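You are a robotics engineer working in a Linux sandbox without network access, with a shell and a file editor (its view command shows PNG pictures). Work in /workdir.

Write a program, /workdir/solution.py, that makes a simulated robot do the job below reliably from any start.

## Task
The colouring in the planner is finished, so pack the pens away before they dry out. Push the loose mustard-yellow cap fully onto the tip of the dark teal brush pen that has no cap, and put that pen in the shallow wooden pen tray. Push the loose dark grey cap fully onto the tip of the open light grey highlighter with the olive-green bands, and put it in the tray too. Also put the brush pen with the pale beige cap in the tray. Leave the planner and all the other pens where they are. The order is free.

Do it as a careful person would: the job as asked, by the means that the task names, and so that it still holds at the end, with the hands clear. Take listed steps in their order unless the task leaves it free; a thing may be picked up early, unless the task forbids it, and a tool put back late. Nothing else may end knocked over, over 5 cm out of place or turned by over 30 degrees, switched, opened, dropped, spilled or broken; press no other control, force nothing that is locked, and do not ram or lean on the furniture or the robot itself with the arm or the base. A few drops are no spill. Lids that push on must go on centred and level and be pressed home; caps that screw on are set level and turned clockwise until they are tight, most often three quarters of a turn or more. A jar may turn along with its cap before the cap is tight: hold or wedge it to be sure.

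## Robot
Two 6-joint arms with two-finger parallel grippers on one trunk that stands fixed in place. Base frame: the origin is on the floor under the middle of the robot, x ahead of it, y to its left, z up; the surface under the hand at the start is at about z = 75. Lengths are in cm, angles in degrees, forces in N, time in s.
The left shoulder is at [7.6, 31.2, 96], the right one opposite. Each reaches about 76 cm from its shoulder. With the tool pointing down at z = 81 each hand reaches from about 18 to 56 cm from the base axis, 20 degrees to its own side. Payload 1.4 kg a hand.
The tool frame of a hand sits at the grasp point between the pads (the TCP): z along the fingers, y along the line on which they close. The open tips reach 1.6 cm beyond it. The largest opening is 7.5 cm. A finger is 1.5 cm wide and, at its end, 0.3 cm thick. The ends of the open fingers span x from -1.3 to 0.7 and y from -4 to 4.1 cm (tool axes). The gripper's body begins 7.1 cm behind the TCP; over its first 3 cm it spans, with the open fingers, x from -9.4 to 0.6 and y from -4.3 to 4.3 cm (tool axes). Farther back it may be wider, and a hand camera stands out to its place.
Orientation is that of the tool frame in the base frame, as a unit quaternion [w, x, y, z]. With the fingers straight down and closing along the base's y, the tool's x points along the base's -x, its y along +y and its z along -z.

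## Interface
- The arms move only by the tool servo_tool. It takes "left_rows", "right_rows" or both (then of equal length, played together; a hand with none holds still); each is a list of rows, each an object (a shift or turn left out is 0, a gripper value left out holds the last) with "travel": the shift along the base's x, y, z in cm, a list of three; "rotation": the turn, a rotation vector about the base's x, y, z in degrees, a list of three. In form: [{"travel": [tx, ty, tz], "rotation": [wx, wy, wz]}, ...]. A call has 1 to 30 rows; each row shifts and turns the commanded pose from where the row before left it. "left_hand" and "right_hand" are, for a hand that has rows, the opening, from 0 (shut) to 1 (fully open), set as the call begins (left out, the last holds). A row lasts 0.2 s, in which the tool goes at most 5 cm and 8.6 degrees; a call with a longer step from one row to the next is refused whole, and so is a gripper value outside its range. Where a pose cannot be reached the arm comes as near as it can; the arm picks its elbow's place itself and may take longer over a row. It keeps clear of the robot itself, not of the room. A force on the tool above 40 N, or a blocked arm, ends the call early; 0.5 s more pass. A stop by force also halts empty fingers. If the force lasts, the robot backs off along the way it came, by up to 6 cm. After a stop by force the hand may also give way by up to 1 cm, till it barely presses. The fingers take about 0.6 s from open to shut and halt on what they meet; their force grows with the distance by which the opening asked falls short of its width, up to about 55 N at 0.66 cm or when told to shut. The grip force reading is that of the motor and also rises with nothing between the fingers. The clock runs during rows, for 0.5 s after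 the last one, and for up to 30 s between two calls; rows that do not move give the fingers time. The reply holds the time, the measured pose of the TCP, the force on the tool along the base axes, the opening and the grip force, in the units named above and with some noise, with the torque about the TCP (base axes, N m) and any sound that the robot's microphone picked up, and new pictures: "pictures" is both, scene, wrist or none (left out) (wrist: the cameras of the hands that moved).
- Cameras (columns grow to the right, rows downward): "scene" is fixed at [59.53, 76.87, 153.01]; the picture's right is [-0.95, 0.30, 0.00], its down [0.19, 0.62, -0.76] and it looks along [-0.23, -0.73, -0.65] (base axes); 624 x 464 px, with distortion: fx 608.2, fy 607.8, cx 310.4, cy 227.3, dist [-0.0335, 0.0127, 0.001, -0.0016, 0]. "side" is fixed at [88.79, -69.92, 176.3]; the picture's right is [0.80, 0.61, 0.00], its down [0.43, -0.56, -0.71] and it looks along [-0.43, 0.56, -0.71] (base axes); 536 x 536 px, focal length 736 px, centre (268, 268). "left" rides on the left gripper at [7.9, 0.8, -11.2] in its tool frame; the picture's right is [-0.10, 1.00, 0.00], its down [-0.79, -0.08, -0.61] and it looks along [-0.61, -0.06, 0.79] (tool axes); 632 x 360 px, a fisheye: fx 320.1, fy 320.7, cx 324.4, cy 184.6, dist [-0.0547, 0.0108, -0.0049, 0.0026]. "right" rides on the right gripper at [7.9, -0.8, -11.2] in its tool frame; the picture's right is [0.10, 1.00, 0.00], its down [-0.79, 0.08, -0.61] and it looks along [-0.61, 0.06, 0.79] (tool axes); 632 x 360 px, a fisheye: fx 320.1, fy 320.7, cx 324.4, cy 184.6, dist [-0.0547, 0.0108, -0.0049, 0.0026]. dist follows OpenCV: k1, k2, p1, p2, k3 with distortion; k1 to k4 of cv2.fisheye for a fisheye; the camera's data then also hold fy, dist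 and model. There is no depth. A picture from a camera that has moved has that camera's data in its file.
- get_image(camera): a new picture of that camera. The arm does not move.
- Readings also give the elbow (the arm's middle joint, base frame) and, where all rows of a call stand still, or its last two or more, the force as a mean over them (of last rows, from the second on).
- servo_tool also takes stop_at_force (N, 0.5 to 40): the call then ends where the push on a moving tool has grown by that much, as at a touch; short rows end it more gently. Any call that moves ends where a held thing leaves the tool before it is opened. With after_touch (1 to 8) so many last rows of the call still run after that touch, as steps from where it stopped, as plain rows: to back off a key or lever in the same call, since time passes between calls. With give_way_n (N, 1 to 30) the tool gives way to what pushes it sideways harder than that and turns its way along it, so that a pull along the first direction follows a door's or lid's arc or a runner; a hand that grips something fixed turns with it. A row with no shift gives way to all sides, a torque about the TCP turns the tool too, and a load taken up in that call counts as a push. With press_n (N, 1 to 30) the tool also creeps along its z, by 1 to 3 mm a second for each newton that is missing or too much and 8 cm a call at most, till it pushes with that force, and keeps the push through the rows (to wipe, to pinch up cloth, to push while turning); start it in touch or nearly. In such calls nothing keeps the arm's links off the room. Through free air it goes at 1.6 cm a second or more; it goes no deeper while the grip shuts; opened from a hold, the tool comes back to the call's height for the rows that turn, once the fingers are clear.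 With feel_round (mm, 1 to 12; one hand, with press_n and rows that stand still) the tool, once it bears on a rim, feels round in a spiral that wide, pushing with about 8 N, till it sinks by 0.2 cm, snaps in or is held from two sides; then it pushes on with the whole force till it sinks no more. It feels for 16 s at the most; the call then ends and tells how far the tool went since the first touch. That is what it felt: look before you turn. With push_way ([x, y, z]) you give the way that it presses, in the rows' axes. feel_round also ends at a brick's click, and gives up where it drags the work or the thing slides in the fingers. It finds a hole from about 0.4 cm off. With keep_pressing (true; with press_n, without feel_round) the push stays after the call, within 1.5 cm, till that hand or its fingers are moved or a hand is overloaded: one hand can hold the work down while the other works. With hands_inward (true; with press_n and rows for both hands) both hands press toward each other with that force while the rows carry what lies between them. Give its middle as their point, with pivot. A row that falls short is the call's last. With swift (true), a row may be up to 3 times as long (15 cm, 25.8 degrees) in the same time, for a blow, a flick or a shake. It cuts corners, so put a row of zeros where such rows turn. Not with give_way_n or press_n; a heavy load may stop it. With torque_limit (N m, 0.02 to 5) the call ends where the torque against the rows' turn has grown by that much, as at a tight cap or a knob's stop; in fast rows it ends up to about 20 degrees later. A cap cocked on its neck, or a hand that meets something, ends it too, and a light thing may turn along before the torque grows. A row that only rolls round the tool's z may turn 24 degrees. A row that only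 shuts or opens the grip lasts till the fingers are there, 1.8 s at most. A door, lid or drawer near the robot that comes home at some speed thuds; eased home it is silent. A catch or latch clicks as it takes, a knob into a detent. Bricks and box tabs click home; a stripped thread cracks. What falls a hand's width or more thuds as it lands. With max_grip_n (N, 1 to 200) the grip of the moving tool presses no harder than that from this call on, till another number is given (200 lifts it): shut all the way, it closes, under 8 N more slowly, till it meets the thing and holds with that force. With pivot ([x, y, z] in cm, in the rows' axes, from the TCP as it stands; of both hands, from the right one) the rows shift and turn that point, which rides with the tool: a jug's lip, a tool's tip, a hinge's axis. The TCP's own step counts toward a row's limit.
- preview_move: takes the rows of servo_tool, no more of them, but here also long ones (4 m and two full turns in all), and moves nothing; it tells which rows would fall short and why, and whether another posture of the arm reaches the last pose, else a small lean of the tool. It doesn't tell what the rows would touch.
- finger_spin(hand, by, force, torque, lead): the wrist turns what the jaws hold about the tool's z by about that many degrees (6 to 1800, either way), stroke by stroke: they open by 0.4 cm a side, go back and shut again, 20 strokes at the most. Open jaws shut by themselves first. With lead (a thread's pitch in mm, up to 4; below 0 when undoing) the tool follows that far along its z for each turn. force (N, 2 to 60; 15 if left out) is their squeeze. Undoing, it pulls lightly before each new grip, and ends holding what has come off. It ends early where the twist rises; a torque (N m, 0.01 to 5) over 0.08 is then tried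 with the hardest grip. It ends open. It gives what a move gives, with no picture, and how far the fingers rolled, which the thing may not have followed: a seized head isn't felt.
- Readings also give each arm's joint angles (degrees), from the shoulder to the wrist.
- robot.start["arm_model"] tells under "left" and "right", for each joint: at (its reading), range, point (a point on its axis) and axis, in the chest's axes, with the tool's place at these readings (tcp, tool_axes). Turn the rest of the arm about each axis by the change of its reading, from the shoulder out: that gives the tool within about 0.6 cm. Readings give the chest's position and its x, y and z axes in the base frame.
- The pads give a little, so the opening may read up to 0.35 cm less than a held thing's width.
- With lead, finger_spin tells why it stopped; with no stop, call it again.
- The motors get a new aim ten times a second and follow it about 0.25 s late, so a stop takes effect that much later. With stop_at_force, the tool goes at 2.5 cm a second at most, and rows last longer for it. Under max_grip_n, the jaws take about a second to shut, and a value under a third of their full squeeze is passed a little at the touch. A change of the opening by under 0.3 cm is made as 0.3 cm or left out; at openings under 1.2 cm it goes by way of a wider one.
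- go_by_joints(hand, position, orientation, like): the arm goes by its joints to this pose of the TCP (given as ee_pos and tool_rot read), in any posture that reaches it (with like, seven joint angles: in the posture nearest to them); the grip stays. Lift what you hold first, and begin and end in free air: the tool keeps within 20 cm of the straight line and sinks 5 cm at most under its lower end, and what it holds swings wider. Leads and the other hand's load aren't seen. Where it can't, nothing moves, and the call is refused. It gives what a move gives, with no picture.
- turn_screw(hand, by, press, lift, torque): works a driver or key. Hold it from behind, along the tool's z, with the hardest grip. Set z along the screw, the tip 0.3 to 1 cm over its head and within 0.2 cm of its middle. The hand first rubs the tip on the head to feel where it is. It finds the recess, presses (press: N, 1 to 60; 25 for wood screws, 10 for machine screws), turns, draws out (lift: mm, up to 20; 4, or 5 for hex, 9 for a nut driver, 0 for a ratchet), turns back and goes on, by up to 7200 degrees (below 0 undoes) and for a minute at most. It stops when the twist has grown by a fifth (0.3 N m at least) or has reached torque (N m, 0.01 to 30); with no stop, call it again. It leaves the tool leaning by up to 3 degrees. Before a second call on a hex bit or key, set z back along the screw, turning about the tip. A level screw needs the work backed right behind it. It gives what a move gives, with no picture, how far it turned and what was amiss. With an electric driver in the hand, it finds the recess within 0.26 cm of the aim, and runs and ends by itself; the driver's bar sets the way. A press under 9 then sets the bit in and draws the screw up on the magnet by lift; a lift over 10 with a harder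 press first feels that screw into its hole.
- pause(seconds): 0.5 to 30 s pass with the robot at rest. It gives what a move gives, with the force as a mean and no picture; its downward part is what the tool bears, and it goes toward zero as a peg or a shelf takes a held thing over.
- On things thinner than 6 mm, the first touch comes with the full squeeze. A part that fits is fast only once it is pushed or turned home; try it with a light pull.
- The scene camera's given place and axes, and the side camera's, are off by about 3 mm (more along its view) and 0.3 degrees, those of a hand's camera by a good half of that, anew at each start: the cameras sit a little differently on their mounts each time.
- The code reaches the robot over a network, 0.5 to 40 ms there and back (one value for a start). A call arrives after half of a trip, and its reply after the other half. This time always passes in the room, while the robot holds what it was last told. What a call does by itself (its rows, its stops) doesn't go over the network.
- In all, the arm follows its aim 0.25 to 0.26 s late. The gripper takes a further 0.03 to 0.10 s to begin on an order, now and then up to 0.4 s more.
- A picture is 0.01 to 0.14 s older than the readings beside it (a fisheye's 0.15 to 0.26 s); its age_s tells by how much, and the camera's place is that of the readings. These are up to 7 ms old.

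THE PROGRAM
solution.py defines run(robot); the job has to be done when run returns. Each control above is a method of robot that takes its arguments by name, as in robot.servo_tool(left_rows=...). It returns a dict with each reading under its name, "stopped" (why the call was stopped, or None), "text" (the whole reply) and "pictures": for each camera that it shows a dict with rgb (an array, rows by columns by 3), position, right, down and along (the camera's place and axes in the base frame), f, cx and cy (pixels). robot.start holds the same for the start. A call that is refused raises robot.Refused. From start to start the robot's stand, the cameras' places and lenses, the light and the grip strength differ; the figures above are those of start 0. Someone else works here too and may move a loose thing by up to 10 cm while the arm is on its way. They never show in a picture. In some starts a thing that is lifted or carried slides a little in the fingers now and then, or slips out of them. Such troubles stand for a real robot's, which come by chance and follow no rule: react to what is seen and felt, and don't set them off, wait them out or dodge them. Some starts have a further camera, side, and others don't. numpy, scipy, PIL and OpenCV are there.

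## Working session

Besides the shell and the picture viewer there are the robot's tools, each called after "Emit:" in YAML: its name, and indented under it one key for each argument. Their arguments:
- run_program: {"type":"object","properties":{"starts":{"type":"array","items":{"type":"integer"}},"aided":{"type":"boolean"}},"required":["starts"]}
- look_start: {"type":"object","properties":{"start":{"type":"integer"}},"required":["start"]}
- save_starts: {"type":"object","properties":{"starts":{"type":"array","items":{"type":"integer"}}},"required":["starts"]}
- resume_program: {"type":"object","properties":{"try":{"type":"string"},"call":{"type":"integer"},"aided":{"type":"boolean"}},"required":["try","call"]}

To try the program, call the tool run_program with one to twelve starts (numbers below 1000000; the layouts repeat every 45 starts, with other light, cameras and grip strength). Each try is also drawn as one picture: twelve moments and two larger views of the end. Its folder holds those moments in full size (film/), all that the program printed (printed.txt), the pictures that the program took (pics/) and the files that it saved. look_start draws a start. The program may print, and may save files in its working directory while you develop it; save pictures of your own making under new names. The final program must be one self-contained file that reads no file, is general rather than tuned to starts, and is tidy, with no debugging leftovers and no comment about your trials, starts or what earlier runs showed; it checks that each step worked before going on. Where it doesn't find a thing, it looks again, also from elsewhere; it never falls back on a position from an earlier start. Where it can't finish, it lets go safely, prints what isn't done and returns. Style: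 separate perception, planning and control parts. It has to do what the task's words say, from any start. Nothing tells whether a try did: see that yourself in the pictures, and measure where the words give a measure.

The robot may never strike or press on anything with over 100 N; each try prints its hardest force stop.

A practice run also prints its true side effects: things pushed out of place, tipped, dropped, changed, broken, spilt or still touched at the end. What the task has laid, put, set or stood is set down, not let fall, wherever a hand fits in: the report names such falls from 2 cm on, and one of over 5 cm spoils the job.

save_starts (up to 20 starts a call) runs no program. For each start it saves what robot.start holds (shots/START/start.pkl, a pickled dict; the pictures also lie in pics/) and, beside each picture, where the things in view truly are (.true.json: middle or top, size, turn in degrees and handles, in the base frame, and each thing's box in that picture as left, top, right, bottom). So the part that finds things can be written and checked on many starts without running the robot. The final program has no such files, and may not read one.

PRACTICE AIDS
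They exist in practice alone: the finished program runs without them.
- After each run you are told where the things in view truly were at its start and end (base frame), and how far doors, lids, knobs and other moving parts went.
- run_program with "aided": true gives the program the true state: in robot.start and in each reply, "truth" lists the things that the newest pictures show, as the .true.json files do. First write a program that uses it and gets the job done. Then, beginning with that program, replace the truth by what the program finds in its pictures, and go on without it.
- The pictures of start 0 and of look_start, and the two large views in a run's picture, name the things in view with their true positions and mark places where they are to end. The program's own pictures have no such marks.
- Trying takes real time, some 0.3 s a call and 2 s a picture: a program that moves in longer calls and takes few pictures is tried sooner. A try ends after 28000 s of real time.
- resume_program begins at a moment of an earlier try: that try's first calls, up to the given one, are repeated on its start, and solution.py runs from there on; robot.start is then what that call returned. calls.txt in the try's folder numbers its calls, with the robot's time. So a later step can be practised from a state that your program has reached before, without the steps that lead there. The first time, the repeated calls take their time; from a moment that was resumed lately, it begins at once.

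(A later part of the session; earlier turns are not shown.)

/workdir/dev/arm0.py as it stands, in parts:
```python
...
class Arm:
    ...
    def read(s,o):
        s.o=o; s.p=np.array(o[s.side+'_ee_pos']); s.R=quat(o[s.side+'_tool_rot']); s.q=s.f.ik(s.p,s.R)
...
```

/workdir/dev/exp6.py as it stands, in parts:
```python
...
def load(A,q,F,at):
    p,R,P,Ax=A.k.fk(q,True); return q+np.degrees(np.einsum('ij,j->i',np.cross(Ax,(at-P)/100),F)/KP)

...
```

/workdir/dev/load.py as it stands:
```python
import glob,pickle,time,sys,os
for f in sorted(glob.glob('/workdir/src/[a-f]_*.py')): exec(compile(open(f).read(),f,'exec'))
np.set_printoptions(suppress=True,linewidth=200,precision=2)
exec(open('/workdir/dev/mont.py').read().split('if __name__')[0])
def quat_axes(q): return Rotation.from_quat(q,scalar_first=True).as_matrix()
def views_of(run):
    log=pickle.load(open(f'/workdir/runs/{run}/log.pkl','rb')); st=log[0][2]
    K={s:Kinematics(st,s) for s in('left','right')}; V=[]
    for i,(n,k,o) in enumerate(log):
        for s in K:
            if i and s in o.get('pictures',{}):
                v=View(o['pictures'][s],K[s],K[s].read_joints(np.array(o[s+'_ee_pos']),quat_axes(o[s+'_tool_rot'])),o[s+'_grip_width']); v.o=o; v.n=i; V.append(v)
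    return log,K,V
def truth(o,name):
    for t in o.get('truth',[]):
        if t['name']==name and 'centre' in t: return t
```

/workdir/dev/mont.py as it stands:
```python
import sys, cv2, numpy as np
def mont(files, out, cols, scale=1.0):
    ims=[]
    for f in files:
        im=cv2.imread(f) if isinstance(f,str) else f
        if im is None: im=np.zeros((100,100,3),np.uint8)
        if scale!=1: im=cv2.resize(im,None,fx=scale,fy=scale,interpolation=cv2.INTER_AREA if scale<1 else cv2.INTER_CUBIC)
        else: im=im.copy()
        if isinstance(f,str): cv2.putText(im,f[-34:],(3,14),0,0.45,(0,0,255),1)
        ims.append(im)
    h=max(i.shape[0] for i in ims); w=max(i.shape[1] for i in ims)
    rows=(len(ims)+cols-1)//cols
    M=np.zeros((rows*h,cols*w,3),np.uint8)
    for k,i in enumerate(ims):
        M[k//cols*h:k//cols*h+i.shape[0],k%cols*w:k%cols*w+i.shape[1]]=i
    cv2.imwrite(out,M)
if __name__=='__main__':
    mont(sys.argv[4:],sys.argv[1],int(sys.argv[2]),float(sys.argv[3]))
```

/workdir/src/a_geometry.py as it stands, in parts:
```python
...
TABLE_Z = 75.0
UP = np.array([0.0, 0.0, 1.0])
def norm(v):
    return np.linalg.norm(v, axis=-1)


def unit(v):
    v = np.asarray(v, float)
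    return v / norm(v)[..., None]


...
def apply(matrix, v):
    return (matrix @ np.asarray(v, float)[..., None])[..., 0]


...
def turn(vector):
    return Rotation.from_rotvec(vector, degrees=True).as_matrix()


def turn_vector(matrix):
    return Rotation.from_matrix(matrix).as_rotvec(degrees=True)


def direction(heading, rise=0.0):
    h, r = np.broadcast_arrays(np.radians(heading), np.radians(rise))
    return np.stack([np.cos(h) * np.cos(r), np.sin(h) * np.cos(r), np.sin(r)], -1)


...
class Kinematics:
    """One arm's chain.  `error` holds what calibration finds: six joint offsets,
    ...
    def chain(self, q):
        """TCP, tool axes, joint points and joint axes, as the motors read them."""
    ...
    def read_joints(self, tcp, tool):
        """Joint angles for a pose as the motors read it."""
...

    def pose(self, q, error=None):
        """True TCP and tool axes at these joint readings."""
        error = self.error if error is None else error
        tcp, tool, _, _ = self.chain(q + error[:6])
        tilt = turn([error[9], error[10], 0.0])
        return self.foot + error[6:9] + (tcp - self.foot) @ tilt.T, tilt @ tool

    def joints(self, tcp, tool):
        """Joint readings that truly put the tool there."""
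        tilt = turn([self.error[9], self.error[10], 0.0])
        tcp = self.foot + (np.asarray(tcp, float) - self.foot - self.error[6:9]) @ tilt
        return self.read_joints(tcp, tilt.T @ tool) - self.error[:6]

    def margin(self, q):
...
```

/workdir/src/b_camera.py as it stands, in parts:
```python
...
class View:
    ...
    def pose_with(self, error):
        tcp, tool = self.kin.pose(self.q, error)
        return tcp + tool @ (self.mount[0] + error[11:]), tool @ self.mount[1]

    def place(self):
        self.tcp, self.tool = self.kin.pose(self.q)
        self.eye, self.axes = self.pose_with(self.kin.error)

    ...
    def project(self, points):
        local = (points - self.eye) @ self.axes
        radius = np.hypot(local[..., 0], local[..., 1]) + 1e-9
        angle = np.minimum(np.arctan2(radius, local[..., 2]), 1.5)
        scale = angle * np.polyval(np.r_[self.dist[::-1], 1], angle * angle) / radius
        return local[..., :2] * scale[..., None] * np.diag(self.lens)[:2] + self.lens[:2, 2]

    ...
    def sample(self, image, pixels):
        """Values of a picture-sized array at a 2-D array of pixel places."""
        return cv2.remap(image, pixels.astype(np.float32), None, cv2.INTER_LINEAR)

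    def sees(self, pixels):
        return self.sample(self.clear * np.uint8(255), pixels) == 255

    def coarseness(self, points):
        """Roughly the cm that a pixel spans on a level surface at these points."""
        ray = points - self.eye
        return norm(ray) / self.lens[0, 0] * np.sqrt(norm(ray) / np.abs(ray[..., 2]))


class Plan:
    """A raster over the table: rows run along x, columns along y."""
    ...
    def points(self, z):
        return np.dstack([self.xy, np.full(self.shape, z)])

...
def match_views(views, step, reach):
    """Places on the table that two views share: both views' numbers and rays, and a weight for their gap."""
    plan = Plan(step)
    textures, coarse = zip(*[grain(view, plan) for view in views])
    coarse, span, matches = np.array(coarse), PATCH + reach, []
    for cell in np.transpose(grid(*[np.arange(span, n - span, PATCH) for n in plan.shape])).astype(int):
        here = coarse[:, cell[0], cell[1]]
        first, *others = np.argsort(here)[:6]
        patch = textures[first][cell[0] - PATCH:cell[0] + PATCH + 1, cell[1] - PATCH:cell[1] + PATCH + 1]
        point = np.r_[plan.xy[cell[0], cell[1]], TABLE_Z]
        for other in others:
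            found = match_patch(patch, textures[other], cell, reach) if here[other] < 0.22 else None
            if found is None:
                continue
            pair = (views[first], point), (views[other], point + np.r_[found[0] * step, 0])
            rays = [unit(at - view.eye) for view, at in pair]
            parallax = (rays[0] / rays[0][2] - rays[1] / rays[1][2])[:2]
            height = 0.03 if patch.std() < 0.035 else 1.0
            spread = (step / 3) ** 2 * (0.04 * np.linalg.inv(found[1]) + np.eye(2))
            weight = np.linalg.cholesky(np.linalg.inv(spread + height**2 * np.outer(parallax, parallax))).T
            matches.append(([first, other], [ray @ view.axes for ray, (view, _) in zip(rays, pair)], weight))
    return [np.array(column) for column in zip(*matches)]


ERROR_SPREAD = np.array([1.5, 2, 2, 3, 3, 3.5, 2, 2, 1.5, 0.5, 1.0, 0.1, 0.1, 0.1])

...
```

```bash
cd /workdir; cat > dev/t13.py <<'E'
exec(open('dev/load.py').read())
def torques(K,q):
    p,R,P,A=K.chain(q); g=-UP
    hand=p+R@[-4.,0,-11.]; masses=[(1.0,hand,5),(0.6,P[3],2),(0.9,(P[2]+P[3])/2,2),(1.2,(P[1]+P[2])/2,1)]
    return np.array([sum(m*A[j]@np.cross(c-P[j],g) for m,c,last in masses if j<=last) for j in range(6)])/10,p,R,P,A
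def model(K,q,z,opt):
    tq,p,R,P,A=torques(K,q)
    dq=z[:6].copy()
    if 'sag' in opt: dq+=z[14:20]*tq
    if 'play' in opt: dq+=z[20:26]*np.tanh(tq/.1)
    if 'gain' in opt: dq+=z[26:32]*(q-[20,20,90,50,90,0])/57
    p,R,P,A=K.chain(q+dq)
    if 'len' in opt: p=p+z[32]*unit(P[2]-P[1])+z[33]*unit(P[3]-P[2])+z[34]*unit(P[4]-P[3])
    T=turn([z[9],z[10],0])
    R=T@R; p=K.foot+z[6:9]+T@(p-K.foot)+R@z[11:14]
    if 'camrot' in opt: R=R@turn(z[35:38])
    return p,R
SP=np.r_[3,3,3,3,3,3,2,2,2,1,1,.2,.2,.2,[1]*6,[.5]*6,[1]*6,[.3]*3,[.3]*3]
for opt in([],['sag'],['play'],['gain'],['len'],['camrot'],['sag','play'],['sag','gain'],['sag','len'],['sag','camrot']):
    allr=[];Z=[]
    for s in(0,5,6,7):
        st=pickle.load(open(f'shots/{s}/start.pkl','rb')); D=pickle.load(open(f'out/free_010_start{s}.pkl','rb'))
        for side in('left','right'):
            K=Kinematics(st,side); d=[(q,x) for sd,q,x in D if sd==side]
            def f(z):
                r=[]
                for q,x in d:
                    p0,R0,_,_=K.chain(q); p,R=model(K,q,z,opt); Rt=turn(x[:3])@R0; c=np.array([7.9,0,-11.2])
                    r+=list(turn_vector(R@Rt.T)/.07)+list((p+R@c-p0-x[3:]-Rt@c)/.04)
                return np.r_[r,z/SP]
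            z=np.zeros(len(SP))
            for it in range(2):
                r=f(z); Jm=np.array([(f(z+1e-4*e)-r)/1e-4 for e in np.eye(len(z))]).T; z-=np.linalg.solve(Jm.T@Jm,Jm.T@r)
            allr.append(f(z)[:-len(SP)].reshape(-1,6)*[.07,.07,.07,.04,.04,.04]); Z.append(z)
    print(opt,np.sqrt((np.array(allr)**2).mean((0,1))))
    if opt==['sag']: print(np.array(Z)[:,:20]); print(np.mean(allr[::2],0)); print([torques(K,q)[0] for q,x in d[:3]])
E
python3 dev/t13.py
```

```text
[] [0.19 0.25 0.2  0.08 0.14 0.08]
['sag'] [0.17 0.13 0.17 0.07 0.14 0.08]
[[ 0.56 -0.06  0.42 -2.76  1.1  -5.94 -1.19 -0.16 -0.08 -0.06 -1.11 -0.25 -0.03  0.16  0.    0.04  0.18  0.61  1.62  2.04]
 [ 0.47 -0.85  1.01 -0.1   2.01 -4.51 -0.33  1.15 -0.46  0.29 -1.1  -0.14  0.18  0.09  0.    0.04  0.12  0.79  0.47  0.08]
 [ 0.89 -0.73  0.3  -2.66  1.77 -2.36 -0.75 -0.01 -0.52 -0.09 -0.54 -0.1  -0.07  0.19  0.    0.04  0.09  0.72  0.75  0.79]
 [-0.84 -0.91  1.5  -0.98 -2.85  1.92  0.32  0.39 -0.12 -0.43 -0.92  0.17 -0.06 -0.45  0.    0.03  0.21  0.52 -0.87 -0.08]
 [-0.12 -0.09 -0.25 -1.89 -1.81 -2.97 -0.63  0.02 -0.06 -0.   -0.98 -0.12  0.03 -0.07  0.    0.04  0.26  0.45  1.54  0.62]
 [-0.15 -0.56 -0.07 -0.83 -0.53  2.01 -0.55 -0.07 -0.32 -0.06 -0.65 -0.14  0.05 -0.16  0.    0.05  0.17  0.61  0.42 -0.33]
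 [ 0.67 -0.13 -0.01 -1.04  1.    0.95 -0.12  0.24  0.08  0.26 -0.26 -0.31 -0.07  0.4   0.    0.    0.15  0.64  2.26 -0.7 ]
 [ 0.59 -0.59 -1.13 -3.13  2.7  -2.21 -1.03  0.77  0.19  0.32  0.03 -0.08  0.22 -0.16  0.    0.02  0.43  0.57  1.95 -1.63]]
[[ 0.14  0.11 -0.15 -0.12  0.   -0.11]
 [-0.03 -0.08 -0.19  0.03 -0.02 -0.03]
 [-0.09  0.08 -0.25  0.08 -0.01 -0.02]
 [ 0.01  0.11  0.02 -0.02 -0.15  0.04]
 [-0.02 -0.15  0.14 -0.    0.23 -0.05]
 [-0.13 -0.17  0.09  0.05 -0.02 -0.05]
 [ 0.16  0.06  0.13  0.05  0.11  0.07]
 [ 0.06  0.09 -0.04  0.05 -0.08  0.1 ]
 [ 0.12 -0.    0.04 -0.04 -0.01  0.06]
 [ 0.01 -0.05  0.02 -0.1  -0.07 -0.01]
 [-0.04  0.07  0.19  0.03  0.02 -0.01]]
[array([ 0.  ,  4.54,  5.01, -0.15, -0.  , -0.  ]), array([ 0.  ,  8.02,  5.12, -0.04,  0.  , -0.  ]), array([ 0.  ,  9.33,  5.42,  0.3 , -0.01,  0.  ])]
['play'] [0.16 0.13 0.18 0.06 0.14 0.09]
['gain'] [0.18 0.16 0.17 0.05 0.12 0.09]
['len'] [0.19 0.25 0.2  0.06 0.1  0.07]
['camrot'] [0.15 0.23 0.19 0.08 0.14 0.08]
['sag', 'play'] [0.16 0.11 0.17 0.06 0.14 0.08]
['sag', 'gain'] [0.16 0.13 0.17 0.06 0.13 0.07]
['sag', 'len'] [0.17 0.12 0.17 0.05 0.1  0.06]
['sag', 'camrot'] [0.15 0.11 0.17 0.07 0.14 0.07]
```

```bash
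cd /workdir; cat > dev/t14.py <<'E'
exec(open('dev/load.py').read())
def feats(q):
    r=np.radians; pitch=r(q[1]+q[2]+q[3])
    return np.array([0,np.sin(r(q[1])),np.sin(r(q[1]+q[2]-14)),np.sin(pitch),np.cos(r(q[4]))*np.cos(pitch),np.sin(pitch)*np.sin(r(q[5]))])
def model(K,q,sg,z,opt):
    dq=z[:6].copy()
    if 'sag' in opt: dq+=z[14:20]*feats(q)
    if 'play' in opt: dq+=z[20:26]*sg
    p,R,P,A=K.chain(q+dq)
    if 'len' in opt: p=p+z[26]*unit(P[2]-P[1])+z[27]*unit(P[3]-P[2])+z[28]*unit(P[4]-P[3])
    T=turn([z[9],z[10],0])
    R=T@R; p=K.foot+z[6:9]+T@(p-K.foot)+R@z[11:14]
    return p,R
SP=np.r_[3,3,3,3,3,3,2,2,2,1,1,.2,.2,.2,[2]*6,[.5]*6,[.3]*3]
for opt in(['sag'],['sag','play'],['sag','play','len']):
    allr=[];Z=[]
    for s in(0,5,6,7):
        st=pickle.load(open(f'shots/{s}/start.pkl','rb')); D=pickle.load(open(f'out/free_010_start{s}.pkl','rb'))
        for side in('left','right'):
            K=Kinematics(st,side); d=[(q,x) for sd,q,x in D if sd==side]
            Q=np.array([[-47,2.7,102,75.5,90,-7]]+[q for q,x in d]); S=np.tanh(np.diff(Q,axis=0)/1.)
            def f(z):
                r=[]
                for (q,x),sg in zip(d,S):
                    p0,R0,_,_=K.chain(q); p,R=model(K,q,sg,z,opt); Rt=turn(x[:3])@R0; c=np.array([7.9,0,-11.2])
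                    r+=list(turn_vector(R@Rt.T)/.07)+list((p+R@c-p0-x[3:]-Rt@c)/.04)
                return np.r_[r,z/SP]
            z=np.zeros(len(SP))
            for it in range(2):
                r=f(z); Jm=np.array([(f(z+1e-4*e)-r)/1e-4 for e in np.eye(len(z))]).T; z-=np.linalg.solve(Jm.T@Jm,Jm.T@r)
            allr.append(f(z)[:-len(SP)].reshape(-1,6)*[.07,.07,.07,.04,.04,.04]); Z.append(z)
    print(opt,np.sqrt((np.array(allr)**2).mean((0,1))))
    if 'play' in opt: print(np.array(Z)[:,9:]); print(np.mean(Z,0))
E
python3 dev/t14.py
```

```text
['sag'] [0.17 0.13 0.17 0.07 0.14 0.08]
['sag', 'play'] [0.16 0.11 0.14 0.06 0.11 0.07]
[[ 0.14 -1.33 -0.28 -0.02  0.21  0.    0.02  0.77  0.76 -0.72 -0.39 -0.15 -0.   -0.05 -0.12  0.   -0.01  0.    0.    0.  ]
 [ 0.21 -1.15 -0.16  0.19  0.07  0.    0.21  0.58  1.03 -0.22  0.23 -0.18 -0.04 -0.09 -0.1  -0.04 -0.07  0.    0.    0.  ]
 [ 0.15 -0.66 -0.14 -0.05  0.26  0.   -0.12  0.15  0.78  0.06 -0.05 -0.18  0.01 -0.11 -0.17  0.03 -0.01  0.    0.    0.  ]
 [-0.58 -1.01  0.15 -0.05 -0.48  0.   -0.09  0.55  0.62  0.21  0.35 -0.2  -0.03 -0.15 -0.2   0.06 -0.13  0.    0.    0.  ]
 [ 0.08 -1.08 -0.15  0.01 -0.1   0.    0.28  1.38  0.77 -1.08  0.01 -0.17 -0.04 -0.05 -0.08 -0.02 -0.02  0.    0.    0.  ]
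 [-0.08 -0.59 -0.13  0.07 -0.23  0.    0.42  0.97  1.01 -0.26  0.49 -0.13 -0.05 -0.04 -0.01  0.   -0.13  0.    0.    0.  ]
 [ 0.49 -0.21 -0.33 -0.07  0.43  0.   -0.29  0.24  0.78 -0.85  0.36 -0.14  0.07 -0.01 -0.1   0.07 -0.04  0.    0.    0.  ]
 [ 0.01  0.06 -0.1   0.22 -0.23  0.   -0.4   1.09  0.77 -0.61  0.54 -0.13  0.09 -0.09 -0.23  0.05 -0.06  0.    0.    0.  ]]
[ 0.38 -0.19  0.37 -1.58  0.26 -1.51 -0.54  0.3  -0.2   0.05 -0.75 -0.14  0.04 -0.01  0.    0.    0.72  0.82 -0.43  0.19 -0.16 -0.   -0.07 -0.12  0.02 -0.06  0.    0.    0.  ]
['sag', 'play', 'len'] [0.16 0.09 0.14 0.04 0.08 0.05]
[[ 0.02 -1.26 -0.33 -0.    0.34  0.    0.13  0.77  0.84 -0.88 -0.34 -0.12 -0.03 -0.03 -0.09 -0.01  0.01 -0.09 -0.17 -0.25]
 [ 0.26 -1.13 -0.22  0.2   0.    0.    0.44  0.58  0.99 -0.48  0.15 -0.16 -0.03 -0.01 -0.07 -0.08 -0.05 -0.35 -0.21  0.  ]
 [ 0.04 -0.61 -0.22 -0.06  0.27  0.    0.13  0.08  0.77 -0.24 -0.11 -0.15 -0.01 -0.04 -0.13 -0.02  0.01 -0.34 -0.31 -0.12]
 [-0.48 -0.96  0.06 -0.04 -0.52  0.    0.25  0.61  0.6  -0.15  0.28 -0.16 -0.02 -0.03 -0.16 -0.01 -0.11 -0.48 -0.34 -0.1 ]
 [-0.04 -1.   -0.17  0.04  0.11  0.    0.53  1.94  0.95 -1.24  0.09 -0.13 -0.06 -0.01 -0.05 -0.03 -0.   -0.14  0.   -0.35]
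 [ 0.06 -0.52 -0.2   0.06 -0.12  0.    0.77  1.33  1.1  -0.56  0.5  -0.09 -0.07  0.05  0.03 -0.04 -0.1  -0.36 -0.18 -0.26]
 [ 0.31 -0.11 -0.37 -0.04  0.69  0.   -0.15  0.42  0.94 -1.    0.49 -0.1   0.02 -0.   -0.07  0.06 -0.01  0.02 -0.12 -0.42]
 [ 0.23  0.18 -0.16  0.18  0.07  0.    0.01  1.71  0.99 -0.89  0.65 -0.08  0.04 -0.01 -0.18  0.03 -0.01 -0.27 -0.12 -0.5 ]]
[ 0.27  0.28 -0.46 -1.54  0.39 -1.63 -0.51  0.33 -0.03  0.05 -0.67 -0.2   0.04  0.11  0.    0.26  0.93  0.9  -0.68  0.21 -0.12 -0.02 -0.01 -0.09 -0.01 -0.03 -0.25 -0.18 -0.25]
```

```bash
cd /workdir; python3 - <<'E'
s=open('src/a_geometry.py').read()
s=s.replace('''    def pose(self, q, error=None):
        """True TCP and tool axes at these joint readings."""
        error = self.error if error is None else error
        tcp, tool, _, _ = self.chain(q + error[:6])
''','''    def sag(self, q):
        """How far the elbow and the wrist yield to the arm's own weight."""
        fore, pitch = np.radians(q[..., 1] + q[..., 2] - self.straight), np.radians(q[..., 1:4].sum(-1))
        none = np.zeros_like(fore)
        return np.stack([none, none, 0.7 * np.sin(fore), 0.85 * np.sin(pitch),
                         -0.55 * np.cos(np.radians(q[..., 4])) * np.cos(pitch), none], -1)

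    def pose(self, q, error=None):
        """True TCP and tool axes at these joint readings."""
        error = self.error if error is None else error
        tcp, tool, _, _ = self.chain(q + error[:6] + self.sag(q))
''')
s=s.replace('''        return self.read_joints(tcp, tilt.T @ tool) - self.error[:6]
''','''        q = self.read_joints(tcp, tilt.T @ tool) - self.error[:6]
        return q - self.sag(q - self.sag(q))
''')
open('src/a_geometry.py','w').write(s)
s=open('src/b_camera.py').read()
i=s.index('ERROR_SPREAD =')
s=s[:i]+'''ERROR_SPREAD = np.array([1.5, 1.5, 1.5, 3, 3, 3.5, 2, 2, 1.5, 0.4, 0.8, 0.15, 0.1, 0.15])
PLAY_SPREAD = np.array([0.12, 0.12, 0.15, 0.07, 0.1, 0.06])


def adjust(views, step, reach, tolerance):
    """Refit the arms' errors, and a little play for each view, so that the views agree about the table.
    Gives the number of places on which they do."""
    matches = match_views(views, step, reach)
    if not matches:
        return 0
    numbers, rays, weights = matches
    kins = list(dict.fromkeys(view.kin for view in views))
    spread = np.r_[np.tile(ERROR_SPREAD, len(kins)), np.tile(PLAY_SPREAD, len(views))]
    state = np.r_[np.concatenate([kin.error for kin in kins]), np.zeros(6 * len(views))]
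    size = len(ERROR_SPREAD)
    for _ in range(8):
        change = np.zeros((len(views), 6, len(state)))
        for n, view in enumerate(views):
            own, play = kins.index(view.kin) * size, len(kins) * size + 6 * n
            view.kin.error = state[own:own + size].copy()
            view.place()
            for k, nudge in enumerate(0.01 * np.eye(size)):
                eye, axes = view.pose_with(view.kin.error + nudge)
                change[n, :, own + k] = np.r_[turn_vector(axes @ view.axes.T), eye - view.eye] / 0.01
            change[n, :, play:play + 6] = np.eye(6)
            view.axes, view.eye = turn(state[play:play + 3]) @ view.axes, view.eye + state[play + 3:play + 6]
        eyes = np.array([view.eye for view in views])[numbers]
        ways = apply(np.array([view.axes for view in views])[numbers], rays)
        ways *= ((TABLE_Z - eyes[..., 2]) / ways[..., 2])[..., None]
        gaps = apply(weights, ((eyes + ways)[:, 0] - (eyes + ways)[:, 1])[:, :2])
        flatten = (np.eye(3) - (ways / ways[..., 2:])[..., None] * UP)[..., :2, :]
        swing = np.radians(np.cross(ways[..., None, :], np.eye(3)))
        slopes = weights[:, None] @ np.concatenate([flatten @ swing, flatten], -1)
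        trust = 0.5 / np.hypot(1, norm(gaps) / tolerance)
        slope = (slopes[:, 0] @ change[numbers[:, 0]] - slopes[:, 1] @ change[numbers[:, 1]]) * trust[:, None, None]
        slope = slope.reshape(-1, len(state))
        state -= np.linalg.solve(slope.T @ slope + np.diag(spread**-2),
                                 slope.T @ (gaps * trust[:, None]).ravel() + state / spread**2)
    return int((norm(gaps) < 1.5).sum())
'''
open('src/b_camera.py','w').write(s)
E
cat > dev/t11.py <<'E'
exec(open('dev/load.py').read())
for use in eval(sys.argv[1]):
  E=[]
  for run in sys.argv[2:]:
    log,K,V=views_of(run); D=pickle.load(open(f'out/free_{run}.pkl','rb')); t=time.time(); out=[]
    for s in K:
        W=[v for v in V if v.kin.side==s]
        out.append(adjust([W[i] for i in use[:3]],0.25,10,4))
    W=[v for i,v in enumerate(V) if i%11 in use]
    for v in V: v.place()
    for a in((0.25,14,3),(0.15,6,1.5),(0.15,3,1)): out.append(adjust(W,*a))
    e=[]
    for v,(_,q,x) in zip(V,D):
        v.place(); p0,R0,_,_=v.kin.chain(v.q); Rt=turn(x[:3])@R0
        e.append(np.r_[turn_vector(v.tool@Rt.T),v.eye-p0-x[3:]-Rt@v.mount[0]])
    e=np.array(e); print(run,out,round(time.time()-t,1),e.mean(0),e.std(0),np.abs(e-e.mean(0)).max(0),[k.error[11:] for k in K.values()])
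E
python3 dev/t11.py "[[0,1,3,2,4,5,6,7,8,9,10],[0,1,3,2,4,5,8],[0,1,3,2,4,9]]" 010_start0 010_start5 010_start6 010_start7
```

```text
010_start0 [20, 14, 442, 1904, 1691] 10.8 [-0.02 -0.02  0.02  1.04 -0.45  0.34] [0.15 0.16 0.13 0.08 0.24 0.08] [0.29 0.4  0.3  0.23 0.57 0.25] [array([-0.22,  0.02,  0.04]), array([-0.06,  0.17, -0.04])]
010_start5 [32, 19, 484, 1959, 1799] 9.9 [ 0.12 -0.04  0.47  0.63  0.05  0.37] [0.23 0.18 0.15 0.16 0.37 0.06] [0.92 0.42 0.27 0.42 0.94 0.19] [array([-0.09, -0.05,  0.12]), array([ 0.27,  0.03, -0.32])]
010_start6 [45, 47, 541, 1933, 1820] 9.3 [-0.02 -0.05 -0.42  0.83 -0.1   0.26] [0.12 0.14 0.16 0.16 0.23 0.08] [0.24 0.37 0.38 0.3  0.48 0.19] [array([-0.07,  0.07, -0.1 ]), array([-0.1 ,  0.04, -0.14])]
010_start7 [40, 25, 473, 2024, 1945] 9.6 [-0.02 -0.31 -0.12  0.76 -0.53  0.23] [0.22 0.23 0.29 0.15 0.2  0.08] [0.49 0.58 0.59 0.25 0.44 0.18] [array([-0.33, -0.03,  0.12]), array([-0.06,  0.15, -0.26])]
010_start0 [20, 14, 268, 1266, 1112] 7.0 [-0.02  0.    0.07  1.05 -0.41  0.33] [0.17 0.16 0.14 0.1  0.23 0.09] [0.35 0.41 0.33 0.25 0.51 0.27] [array([-0.23,  0.04, -0.  ]), array([-0.09,  0.13, -0.09])]
010_start5 [32, 19, 288, 1230, 1145] 5.4 [ 0.1  -0.09  0.71  0.58  0.16  0.38] [0.24 0.17 0.16 0.22 0.37 0.05] [0.91 0.39 0.35 0.55 0.94 0.17] [array([-0.12, -0.01,  0.04]), array([ 0.27, -0.  , -0.2 ])]
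010_start6 [45, 47, 330, 1273, 1166] 6.9 [-0.01 -0.03  0.07  0.8   0.1   0.24] [0.13 0.12 0.17 0.08 0.21 0.08] [0.27 0.3  0.34 0.19 0.44 0.19] [array([-0.09,  0.08, -0.06]), array([-0.1 ,  0.02, -0.06])]
010_start7 [40, 25, 304, 1318, 1201] 7.3 [-0.02 -0.26  0.14  0.77 -0.44  0.28] [0.23 0.21 0.28 0.11 0.21 0.07] [0.52 0.58 0.49 0.22 0.45 0.13] [array([-0.33, -0.01,  0.09]), array([-0.06,  0.12, -0.22])]
010_start0 [20, 14, 257, 1041, 929] 6.2 [-0.05 -0.06 -0.    1.11 -0.47  0.43] [0.15 0.16 0.16 0.08 0.3  0.09] [0.29 0.38 0.36 0.16 0.64 0.28] [array([-0.2 , -0.02,  0.03]), array([-0.06,  0.12, -0.01])]
010_start5 [32, 19, 228, 1066, 1028] 6.0 [ 0.09 -0.12  0.78  0.72  0.21  0.5 ] [0.23 0.19 0.18 0.24 0.45 0.07] [0.92 0.44 0.38 0.58 0.99 0.17] [array([-0.08, -0.06,  0.09]), array([ 0.2 ,  0.04, -0.13])]
010_start6 [45, 47, 265, 1126, 1006] 5.9 [-0.02 -0.12  0.    0.92  0.04  0.36] [0.12 0.14 0.19 0.09 0.28 0.09] [0.24 0.31 0.35 0.18 0.52 0.19] [array([-0.06,  0.02, -0.01]), array([-0.13,  0.03, -0.  ])]
010_start7 [40, 25, 253, 1111, 1028] 5.9 [-0.09 -0.37  0.21  0.9  -0.4   0.36] [0.24 0.2  0.29 0.12 0.28 0.09] [0.64 0.51 0.49 0.22 0.53 0.19] [array([-0.29, -0.03,  0.1 ]), array([-0.1 ,  0.07, -0.15])]
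```

```bash
cd /workdir; sed -i 's/for cell in np.transpose(grid(\*\[np.arange(span, n - span, PATCH) for n in plan.shape\])).astype(int):/for cell in np.transpose(grid(*[np.arange(span, n - span, 2.1 \/ step) for n in plan.shape])).astype(int):/' src/b_camera.py
cat >> dev/load.py <<'E'
def calibrated(run,first=(0,1,3),n=11):
    log,K,V=views_of(run); fn=f'/workdir/out/cal_{run}.pkl'
    if os.path.exists(fn):
        E,P=pickle.load(open(fn,'rb'))
        for s in K: K[s].error=E[s]
        for v,p in zip(V,P): v.place(); v.eye,v.axes=p
    else:
        for s in K:
            W=[v for v in V if v.kin.side==s]; print(adjust([W[i] for i in first],0.25,10,4),end=' ')
        for v in V: v.place()
        for a in((0.25,14,3),(0.15,6,1.5),(0.15,3,1)): print(adjust(V,*a),end=' ')
        pickle.dump(({s:K[s].error for s in K},[(v.eye,v.axes) for v in V]),open(fn,'wb'))
    return log,K,V
def ortho(v,plan,z):
    px=v.project(plan.points(z)); return (v.sample(v.rgb,px)*np.where(v.sees(px),1,.3)[...,None]).astype(np.uint8)[::-1,::-1,::-1]
E
python3 - <<'E'
exec(open('dev/load.py').read())
ims=[]
for run in('010_start0','010_start5','010_start6','010_start7'):
    log,K,V=calibrated(run); plan=Plan(.2); print()
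    pts=plan.points(75.5); C=[np.where(v.sees(v.project(pts)),v.coarseness(pts),9) for v in V]; best=np.argmin(C,0)[::-1,::-1]
    O=np.array([ortho(v,plan,75.5) for v in V]); ims.append(np.take_along_axis(O,best[None,...,None],0)[0])
mont(ims,'out/a.png',2,1.7)
E
```

```text
56 29 1206 1797 1732 
96 71 1260 2016 1786 
147 135 1413 1970 1809 
139 77 1398 2006 1912 
```

View /workdir/out/a.png

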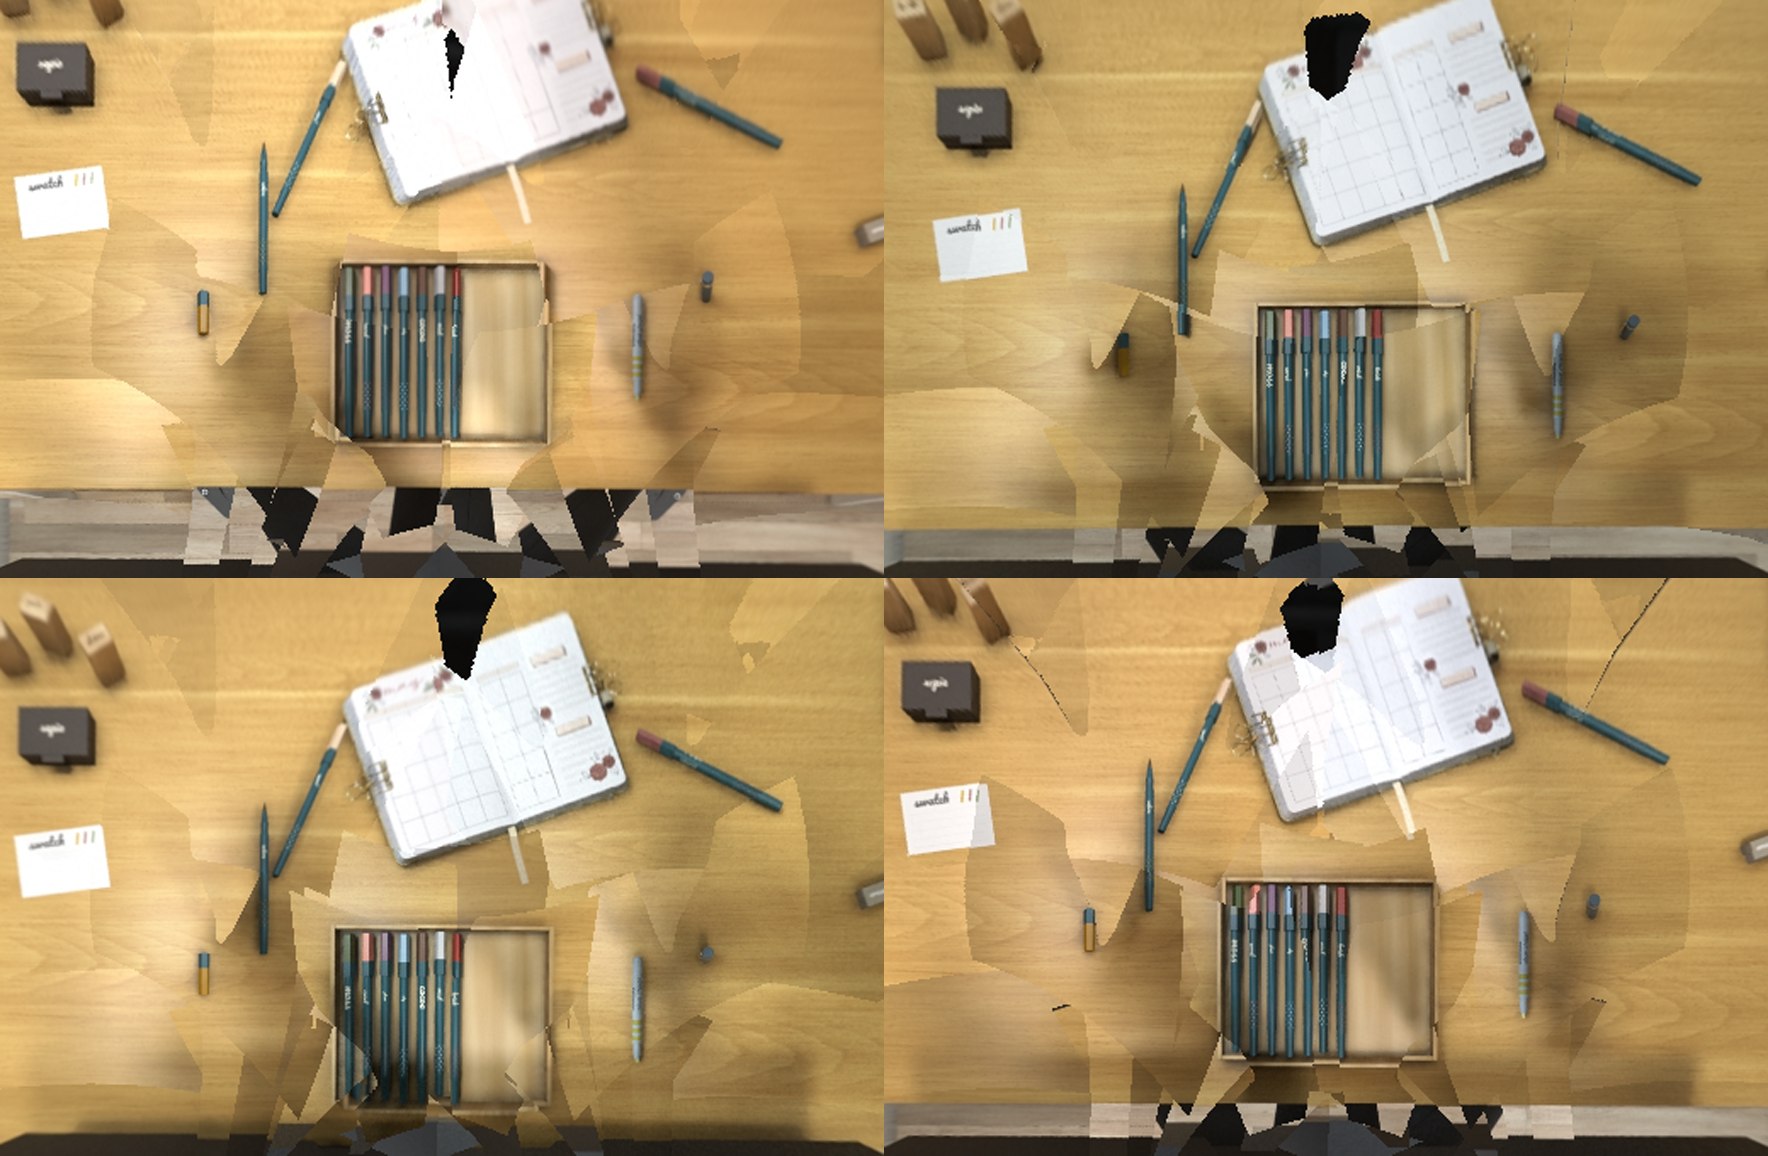

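```bash
cd /workdir; python3 - <<'E'
exec(open('dev/load.py').read())
rows=[]
for run,sh in(('010_start6',(-10,0)),('010_start7',(-5,0))):
    log,K,V=calibrated(run)
    for c,hd,L,z in(((54,21),0,20,75.5),((62.4,16),-24,22,75.5),((38.8,-23),180,15,75.55),((42.6,28),0,7,75.6),((45,-30.9),0,9,76.5)):
        c=np.r_[np.add(c,sh)+[.7,-.2],z]; u=direction(hd); w=direction(hd+90)
        S,T=np.meshgrid(np.arange(-L/2,L/2,.025),np.arange(1.5,-1.5,-.025)); P=c+S[...,None]*u+T[...,None]*w
        sc=[(v.coarseness(c) if v.sees(v.project(P[40:80:10,40:-40:10])).all() else 9) for v in V]
        ims=[]
        for i in np.argsort(sc)[:{7:5,9:4,15:2}.get(L,2)]:
            im=V[i].sample(V[i].rgb,V[i].project(P))[...,::-1].copy()
            for k in range(0,int(L)+1): cv2.line(im,(k*40,0),(k*40,6),(0,0,255))
            ims.append(im)
        im=np.hstack(ims); rows.append(np.pad(im,((0,2),(0,1770-im.shape[1]),(0,0))))
cv2.imwrite('out/a.png',np.vstack(rows))
E
```

```text
(no output)
```

View /workdir/out/a.png

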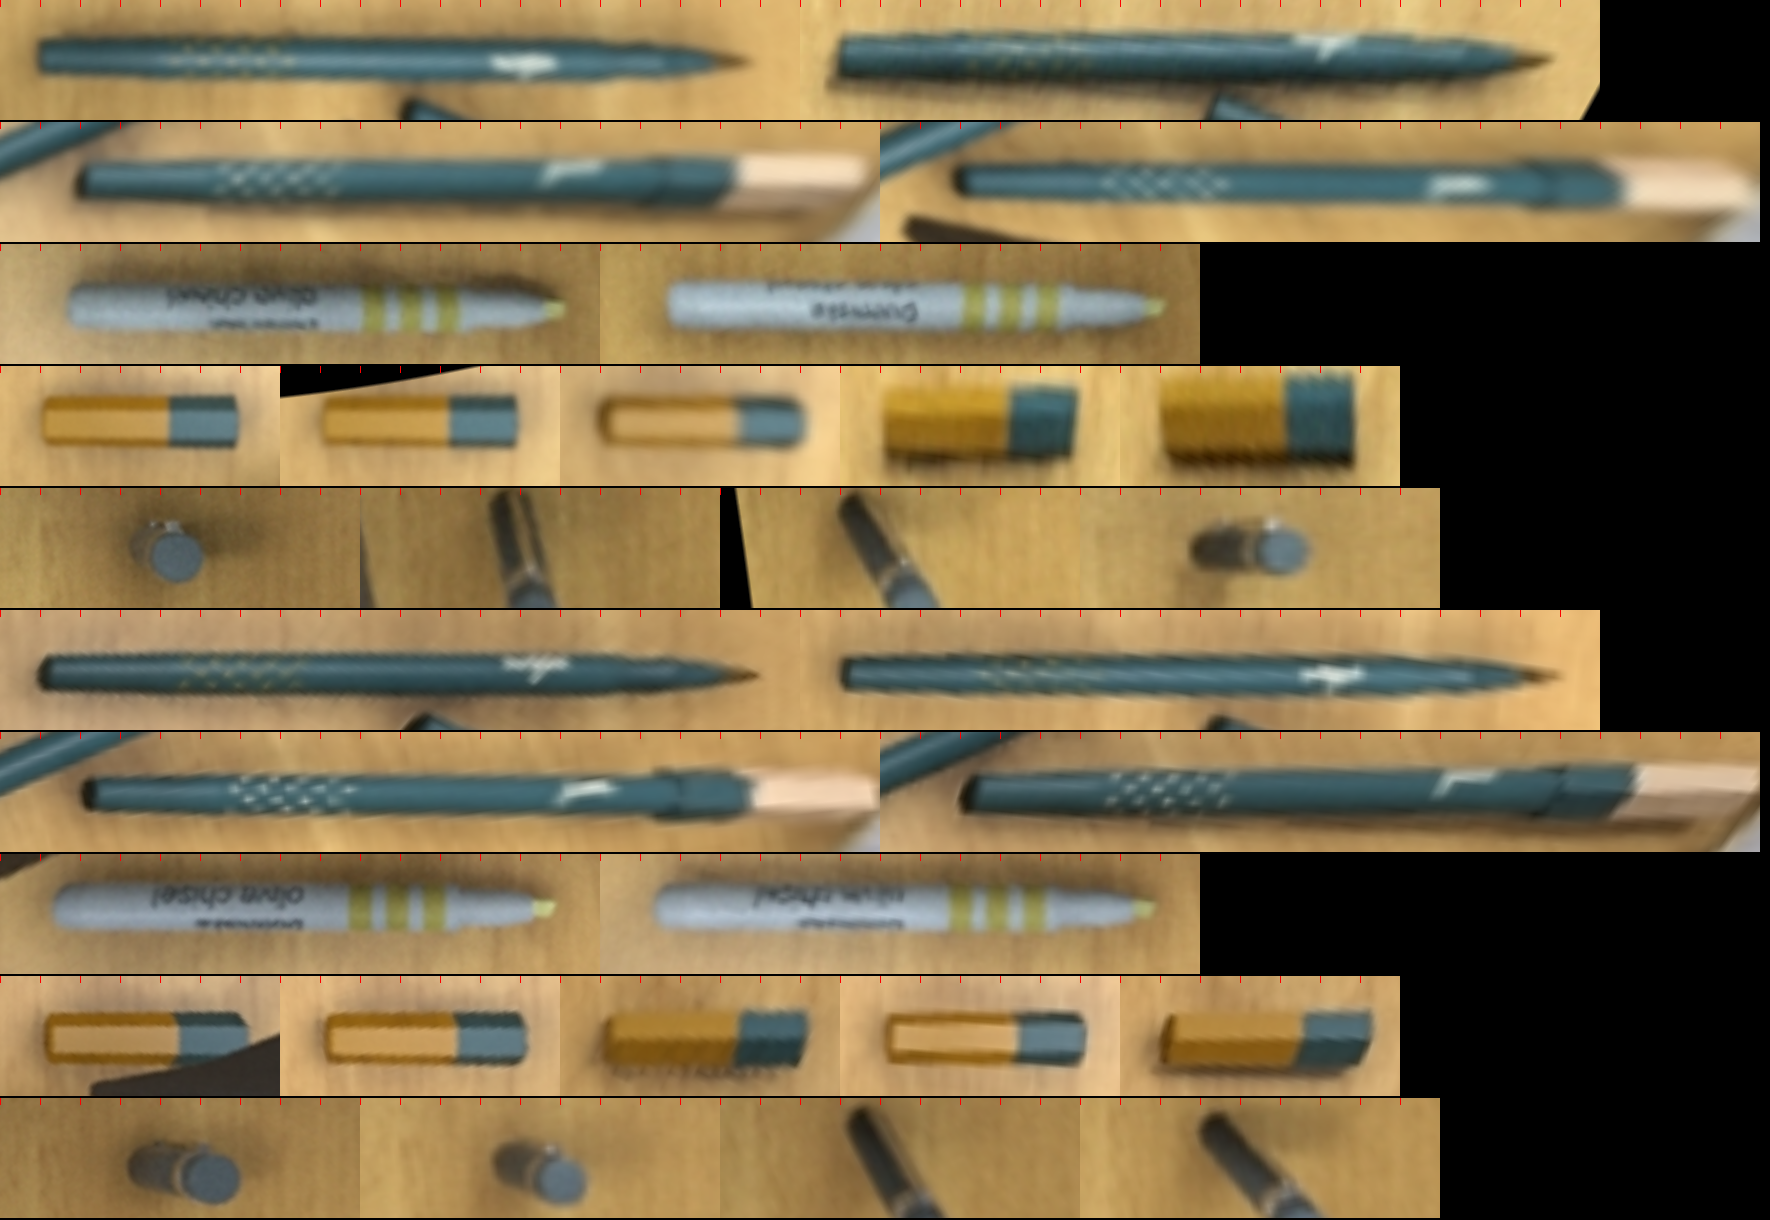

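```bash
cd /workdir; cat > dev/t15.py <<'E'
exec(open('dev/load.py').read())
def feat(v):
    c=np.log(cv2.GaussianBlur(v.rgb.astype(np.float32),(0,0),.7)+12); f=np.dstack([c[...,2]-c[...,0],c[...,1]-c[...,0],c[...,1]])
    w=f[(v.clear>0)&(f[...,0]<-.45)]; m=np.median(w,0); return f-m,m
S={}
for run,sh in(('010_start0',(0,0)),('010_start5',(-5,-5)),('010_start6',(-10,0)),('010_start7',(-5,0))):
    log,K,V=calibrated(run); F=[feat(v) for v in V]; print(np.mean([m for f,m in F[:11]],0),np.std([m for f,m in F[:11]],0),np.mean([m for f,m in F[11:]],0))
    # frame offset from the open pen
    plan=Plan(.05,np.add((50,19),sh),np.add((53,23),sh)); B=np.median([v.sample(f[...,0],v.project(plan.points(75.5))) for v,(f,m) in zip(V,F) if v.sees(v.project(plan.points(75.5))).all()],0)
    dy=(plan.xy[...,1]*(B>.7)).sum()/(B>.7).sum()-21-sh[1]
    plan=Plan(.05,np.add((43,20.8+dy),sh),np.add((48,21.2+dy),sh)); B=np.median([v.sample(f[...,0],v.project(plan.points(75.5))) for v,(f,m) in zip(V,F) if v.sees(v.project(plan.points(75.5))).all()],0)
    dx=plan.xy[np.argmax(B.mean(1)>.7),0,0]-45.05-sh[0]+.2; print('offset',dx,dy)
    u=direction(-24)
    for nm,c,hd,L,z in(('teal',(52,21),0,10,75.5),('beige',(62.4+8.4*u[0],16+8.4*u[1]),-24,1.6,75.6),('pink',(66.7-7.5,-31.7+3.6),0,0,0),('light',(41.5,-23),0,6,75.55),('band',(36.4,-23),0,.2,75.55),('mustard',(41.7,28),0,2,75.6),('tealcap',(44.15,28),0,.8,75.6),('darktop',(45,-30.9),0,.3,78.5),('darkside',(45,-30.9),0,.1,76.3),('floor',(38,-7),0,14,75.5),('wood',(38,34),0,20,75),('wood2',(38,-17),0,20,75),('planner',(64,0),0,6,76.5),('inkpad',(69,47),0,1,76.4)):
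        if nm=='pink': c=(66.7+8.4*np.cos(np.radians(64)),-31.7+8.4*np.sin(np.radians(64)));hd=64;L=1.5;z=75.6
        P=np.r_[np.add(c,sh)+[dx,dy],z]+np.linspace(-L/2,L/2,15)[:,None]*direction(hd)
        for v,(f,m) in zip(V,F):
            px=v.project(P[None])
            if v.sees(px).all() and v.coarseness(P).max()<.2: S.setdefault(nm,[]).append(v.sample(f,px)[0])
for nm,a in S.items():
    a=np.concatenate(a); print(f'{nm:9s}',len(a),*np.percentile(a,[5,25,50,75,95],0).T)
E
python3 dev/t15.py
```

```text
[-0.62 -0.19  5.23] [0.03 0.01 0.06] [-0.69 -0.23  5.11]
offset 0.749999999999855 -0.07830725462301658
[-0.63 -0.17  5.08] [0.02 0.01 0.09] [-0.63 -0.18  5.07]
offset 0.7999999999998522 0.7660340314136498
[-0.65 -0.19  5.16] [0.02 0.01 0.08] [-0.64 -0.17  5.14]
offset 0.9999999999998408 -0.13266666666664406
[-0.67 -0.22  5.08] [0.03 0.01 0.09] [-0.64 -0.19  5.1 ]
offset 1.099999999999835 -0.26917900403766026
teal      390 [0.75 0.83 0.95 1.01 1.05] [0.33 0.41 0.46 0.51 0.54] [-0.59 -0.47 -0.4  -0.33 -0.07]
beige     135 [0.33 0.34 0.36 0.38 0.43] [0.06 0.07 0.08 0.09 0.14] [0.07 0.16 0.18 0.21 0.26]
pink      180 [0.16 0.18 0.19 0.21 0.23] [-0.22 -0.2  -0.18 -0.16 -0.14] [-0.71 -0.63 -0.56 -0.42 -0.34]
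light     540 [0.61 0.74 0.77 0.79 0.81] [0.2  0.26 0.27 0.27 0.28] [-0.15 -0.02  0.07  0.15  0.24]
band      585 [0.19 0.32 0.49 0.6  0.7 ] [0.18 0.19 0.21 0.24 0.25] [-0.2  -0.05  0.04  0.11  0.21]
mustard   570 [-0.84 -0.73 -0.5  -0.07  0.08] [-0.14 -0.12 -0.09 -0.02  0.01] [-0.57 -0.46 -0.31 -0.07  0.02]
tealcap   585 [0.87 0.91 0.95 0.99 1.03] [0.39 0.42 0.47 0.52 0.55] [-0.85 -0.71 -0.53 -0.3  -0.21]
darktop   495 [-0.01  0.07  0.2   0.55  0.84] [-0.01  0.02  0.05  0.19  0.32] [-0.39 -0.25 -0.15 -0.08 -0.01]
darkside  495 [0.03 0.07 0.22 0.45 0.81] [0.01 0.02 0.05 0.14 0.3 ] [-0.76 -0.5  -0.32 -0.17 -0.07]
floor     270 [0.14 0.17 0.23 0.28 0.32] [0.04 0.05 0.06 0.07 0.08] [-0.07  0.03  0.13  0.21  0.28]
wood      105 [-0.04 -0.02  0.01  0.15  0.24] [-0.01 -0.    0.01  0.03  0.09] [-0.05  0.06  0.09  0.16  0.21]
wood2     255 [-0.1  -0.06 -0.01  0.1   0.24] [-0.03 -0.02 -0.    0.02  0.05] [-0.25 -0.02  0.05  0.14  0.25]
planner   240 [0.64 0.65 0.66 0.67 0.7 ] [0.18 0.19 0.19 0.2  0.21] [0.34 0.36 0.4  0.45 0.48]
inkpad    60 [0.51 0.52 0.52 0.53 0.53] [0.12 0.12 0.12 0.12 0.13] [-0.71 -0.67 -0.66 -0.65 -0.65]
```

```bash
cd /workdir; python3 - <<'E'
exec(open('dev/load.py').read())
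for run in('010_start0','010_start5','010_start6','010_start7'):
    log,K,V=views_of(run); st=log[0][2]
    for s in K:
        p=np.array(st[s+'_ee_pos']); R=quat_axes(st[s+'_tool_rot']); A=[]; qp=K[s].read_joints(p,R)
        for n,k,o in log[1:]:
            if n!='servo_tool' or s+'_rows' not in k: continue
            for r in k[s+'_rows']: p=p+r.get('travel',0); R=turn(r.get('rotation',[0,0,0]))@R
            qc=K[s].read_joints(p,R); q=K[s].read_joints(np.array(o[s+'_ee_pos']),quat_axes(o[s+'_tool_rot'])); A.append((qc-qp,qc-q)); qp=qc
        A=np.array(A); D,L=A[:,0],A[:,1]
        up=np.where(D>2,L,np.nan); dn=np.where(D<-2,L,np.nan)
        print(run,s[0],np.nanmean(up,0),np.nanmean(dn,0),np.nanstd(up,0),np.nanstd(dn,0))
log=pickle.load(open('runs/007_start3/log.pkl','rb'))
for n,k,o in log:
    if 'heard' in o.get('text',''): print({a:b for a,b in o.items() if not a.startswith(('left','right','chest','pictures','truth','text'))},[l for l in o['text'].split('\n') if 'heard' in l])
E
```

```text
010_start0 l [0.24 0.75 0.3  0.13 0.51 0.28] [-0.26 -0.45 -0.46 -0.29 -0.39 -0.41] [0.1  0.37 0.14 0.2  0.15 0.08] [0.07 0.23 0.37 0.18 0.14 0.21]
010_start0 r [0.21 0.54 0.33 0.39 0.24 0.24] [-0.36 -0.69 -0.38 -0.27 -0.39 -0.39] [0.14 0.13 0.44 0.31 0.2  0.22] [0.13 0.2  0.29 0.26 0.09 0.19]
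010_start5 l [0.18 0.34 0.17 0.29 0.43 0.25] [-0.25 -0.37 -0.32 -0.29 -0.23 -0.3 ] [0.17 0.42 0.29 0.44 0.08 0.21] [0.12 0.28 0.71 0.22 0.03 0.12]
010_start5 r [0.13 0.41 0.3  0.15 0.34 0.23] [-0.35 -0.64 -0.23 -0.36 -0.38 -0.43] [0.11 0.22 0.37 0.34 0.17 0.14] [0.22 0.28 0.44 0.3  0.05 0.12]
010_start6 l [0.07 0.59 0.32 0.3  0.1  0.22] [-0.3  -0.53 -0.49 -0.23 -0.33 -0.28] [0.16 0.22 0.16 0.3  0.06 0.25] [0.1  0.25 0.52 0.18 0.09 0.21]
010_start6 r [0.21 0.6  0.16 0.42 0.29 0.44] [-0.19 -0.39 -0.4  -0.58 -0.12 -0.35] [0.12 0.22 0.33 0.23 0.2  0.17] [0.21 0.25 0.22 0.36 0.05 0.28]
010_start7 l [0.15 0.52 0.35 0.18 0.55 0.3 ] [-0.27 -0.53 -0.29 -0.41 -0.24 -0.38] [0.12 0.12 0.1  0.17 0.21 0.11] [0.08 0.24 0.05 0.16 0.08 0.06]
010_start7 r [0.2  0.48 0.32 0.32 0.34 0.44] [-0.36 -0.61 -0.41 -0.22 -0.24 -0.37] [0.1  0.19 0.06 0.12 0.18 0.16] [0.13 0.21 0.2  0.09 0.04 0.19]
{'stopped': None, 'time': 140.9, 'heard': 'snap'} ['heard: snap']
{'stopped': 'stopped in row 4 (left hand): the arm was blocked; the commanded pose is now the measured one', 'time': 142.8, 'heard': 'pop', 'stops so far': 1, 'stopped in row 4 (left hand)': 'the arm was blocked; the commanded pose is now the measured one'} ['heard: pop']
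```

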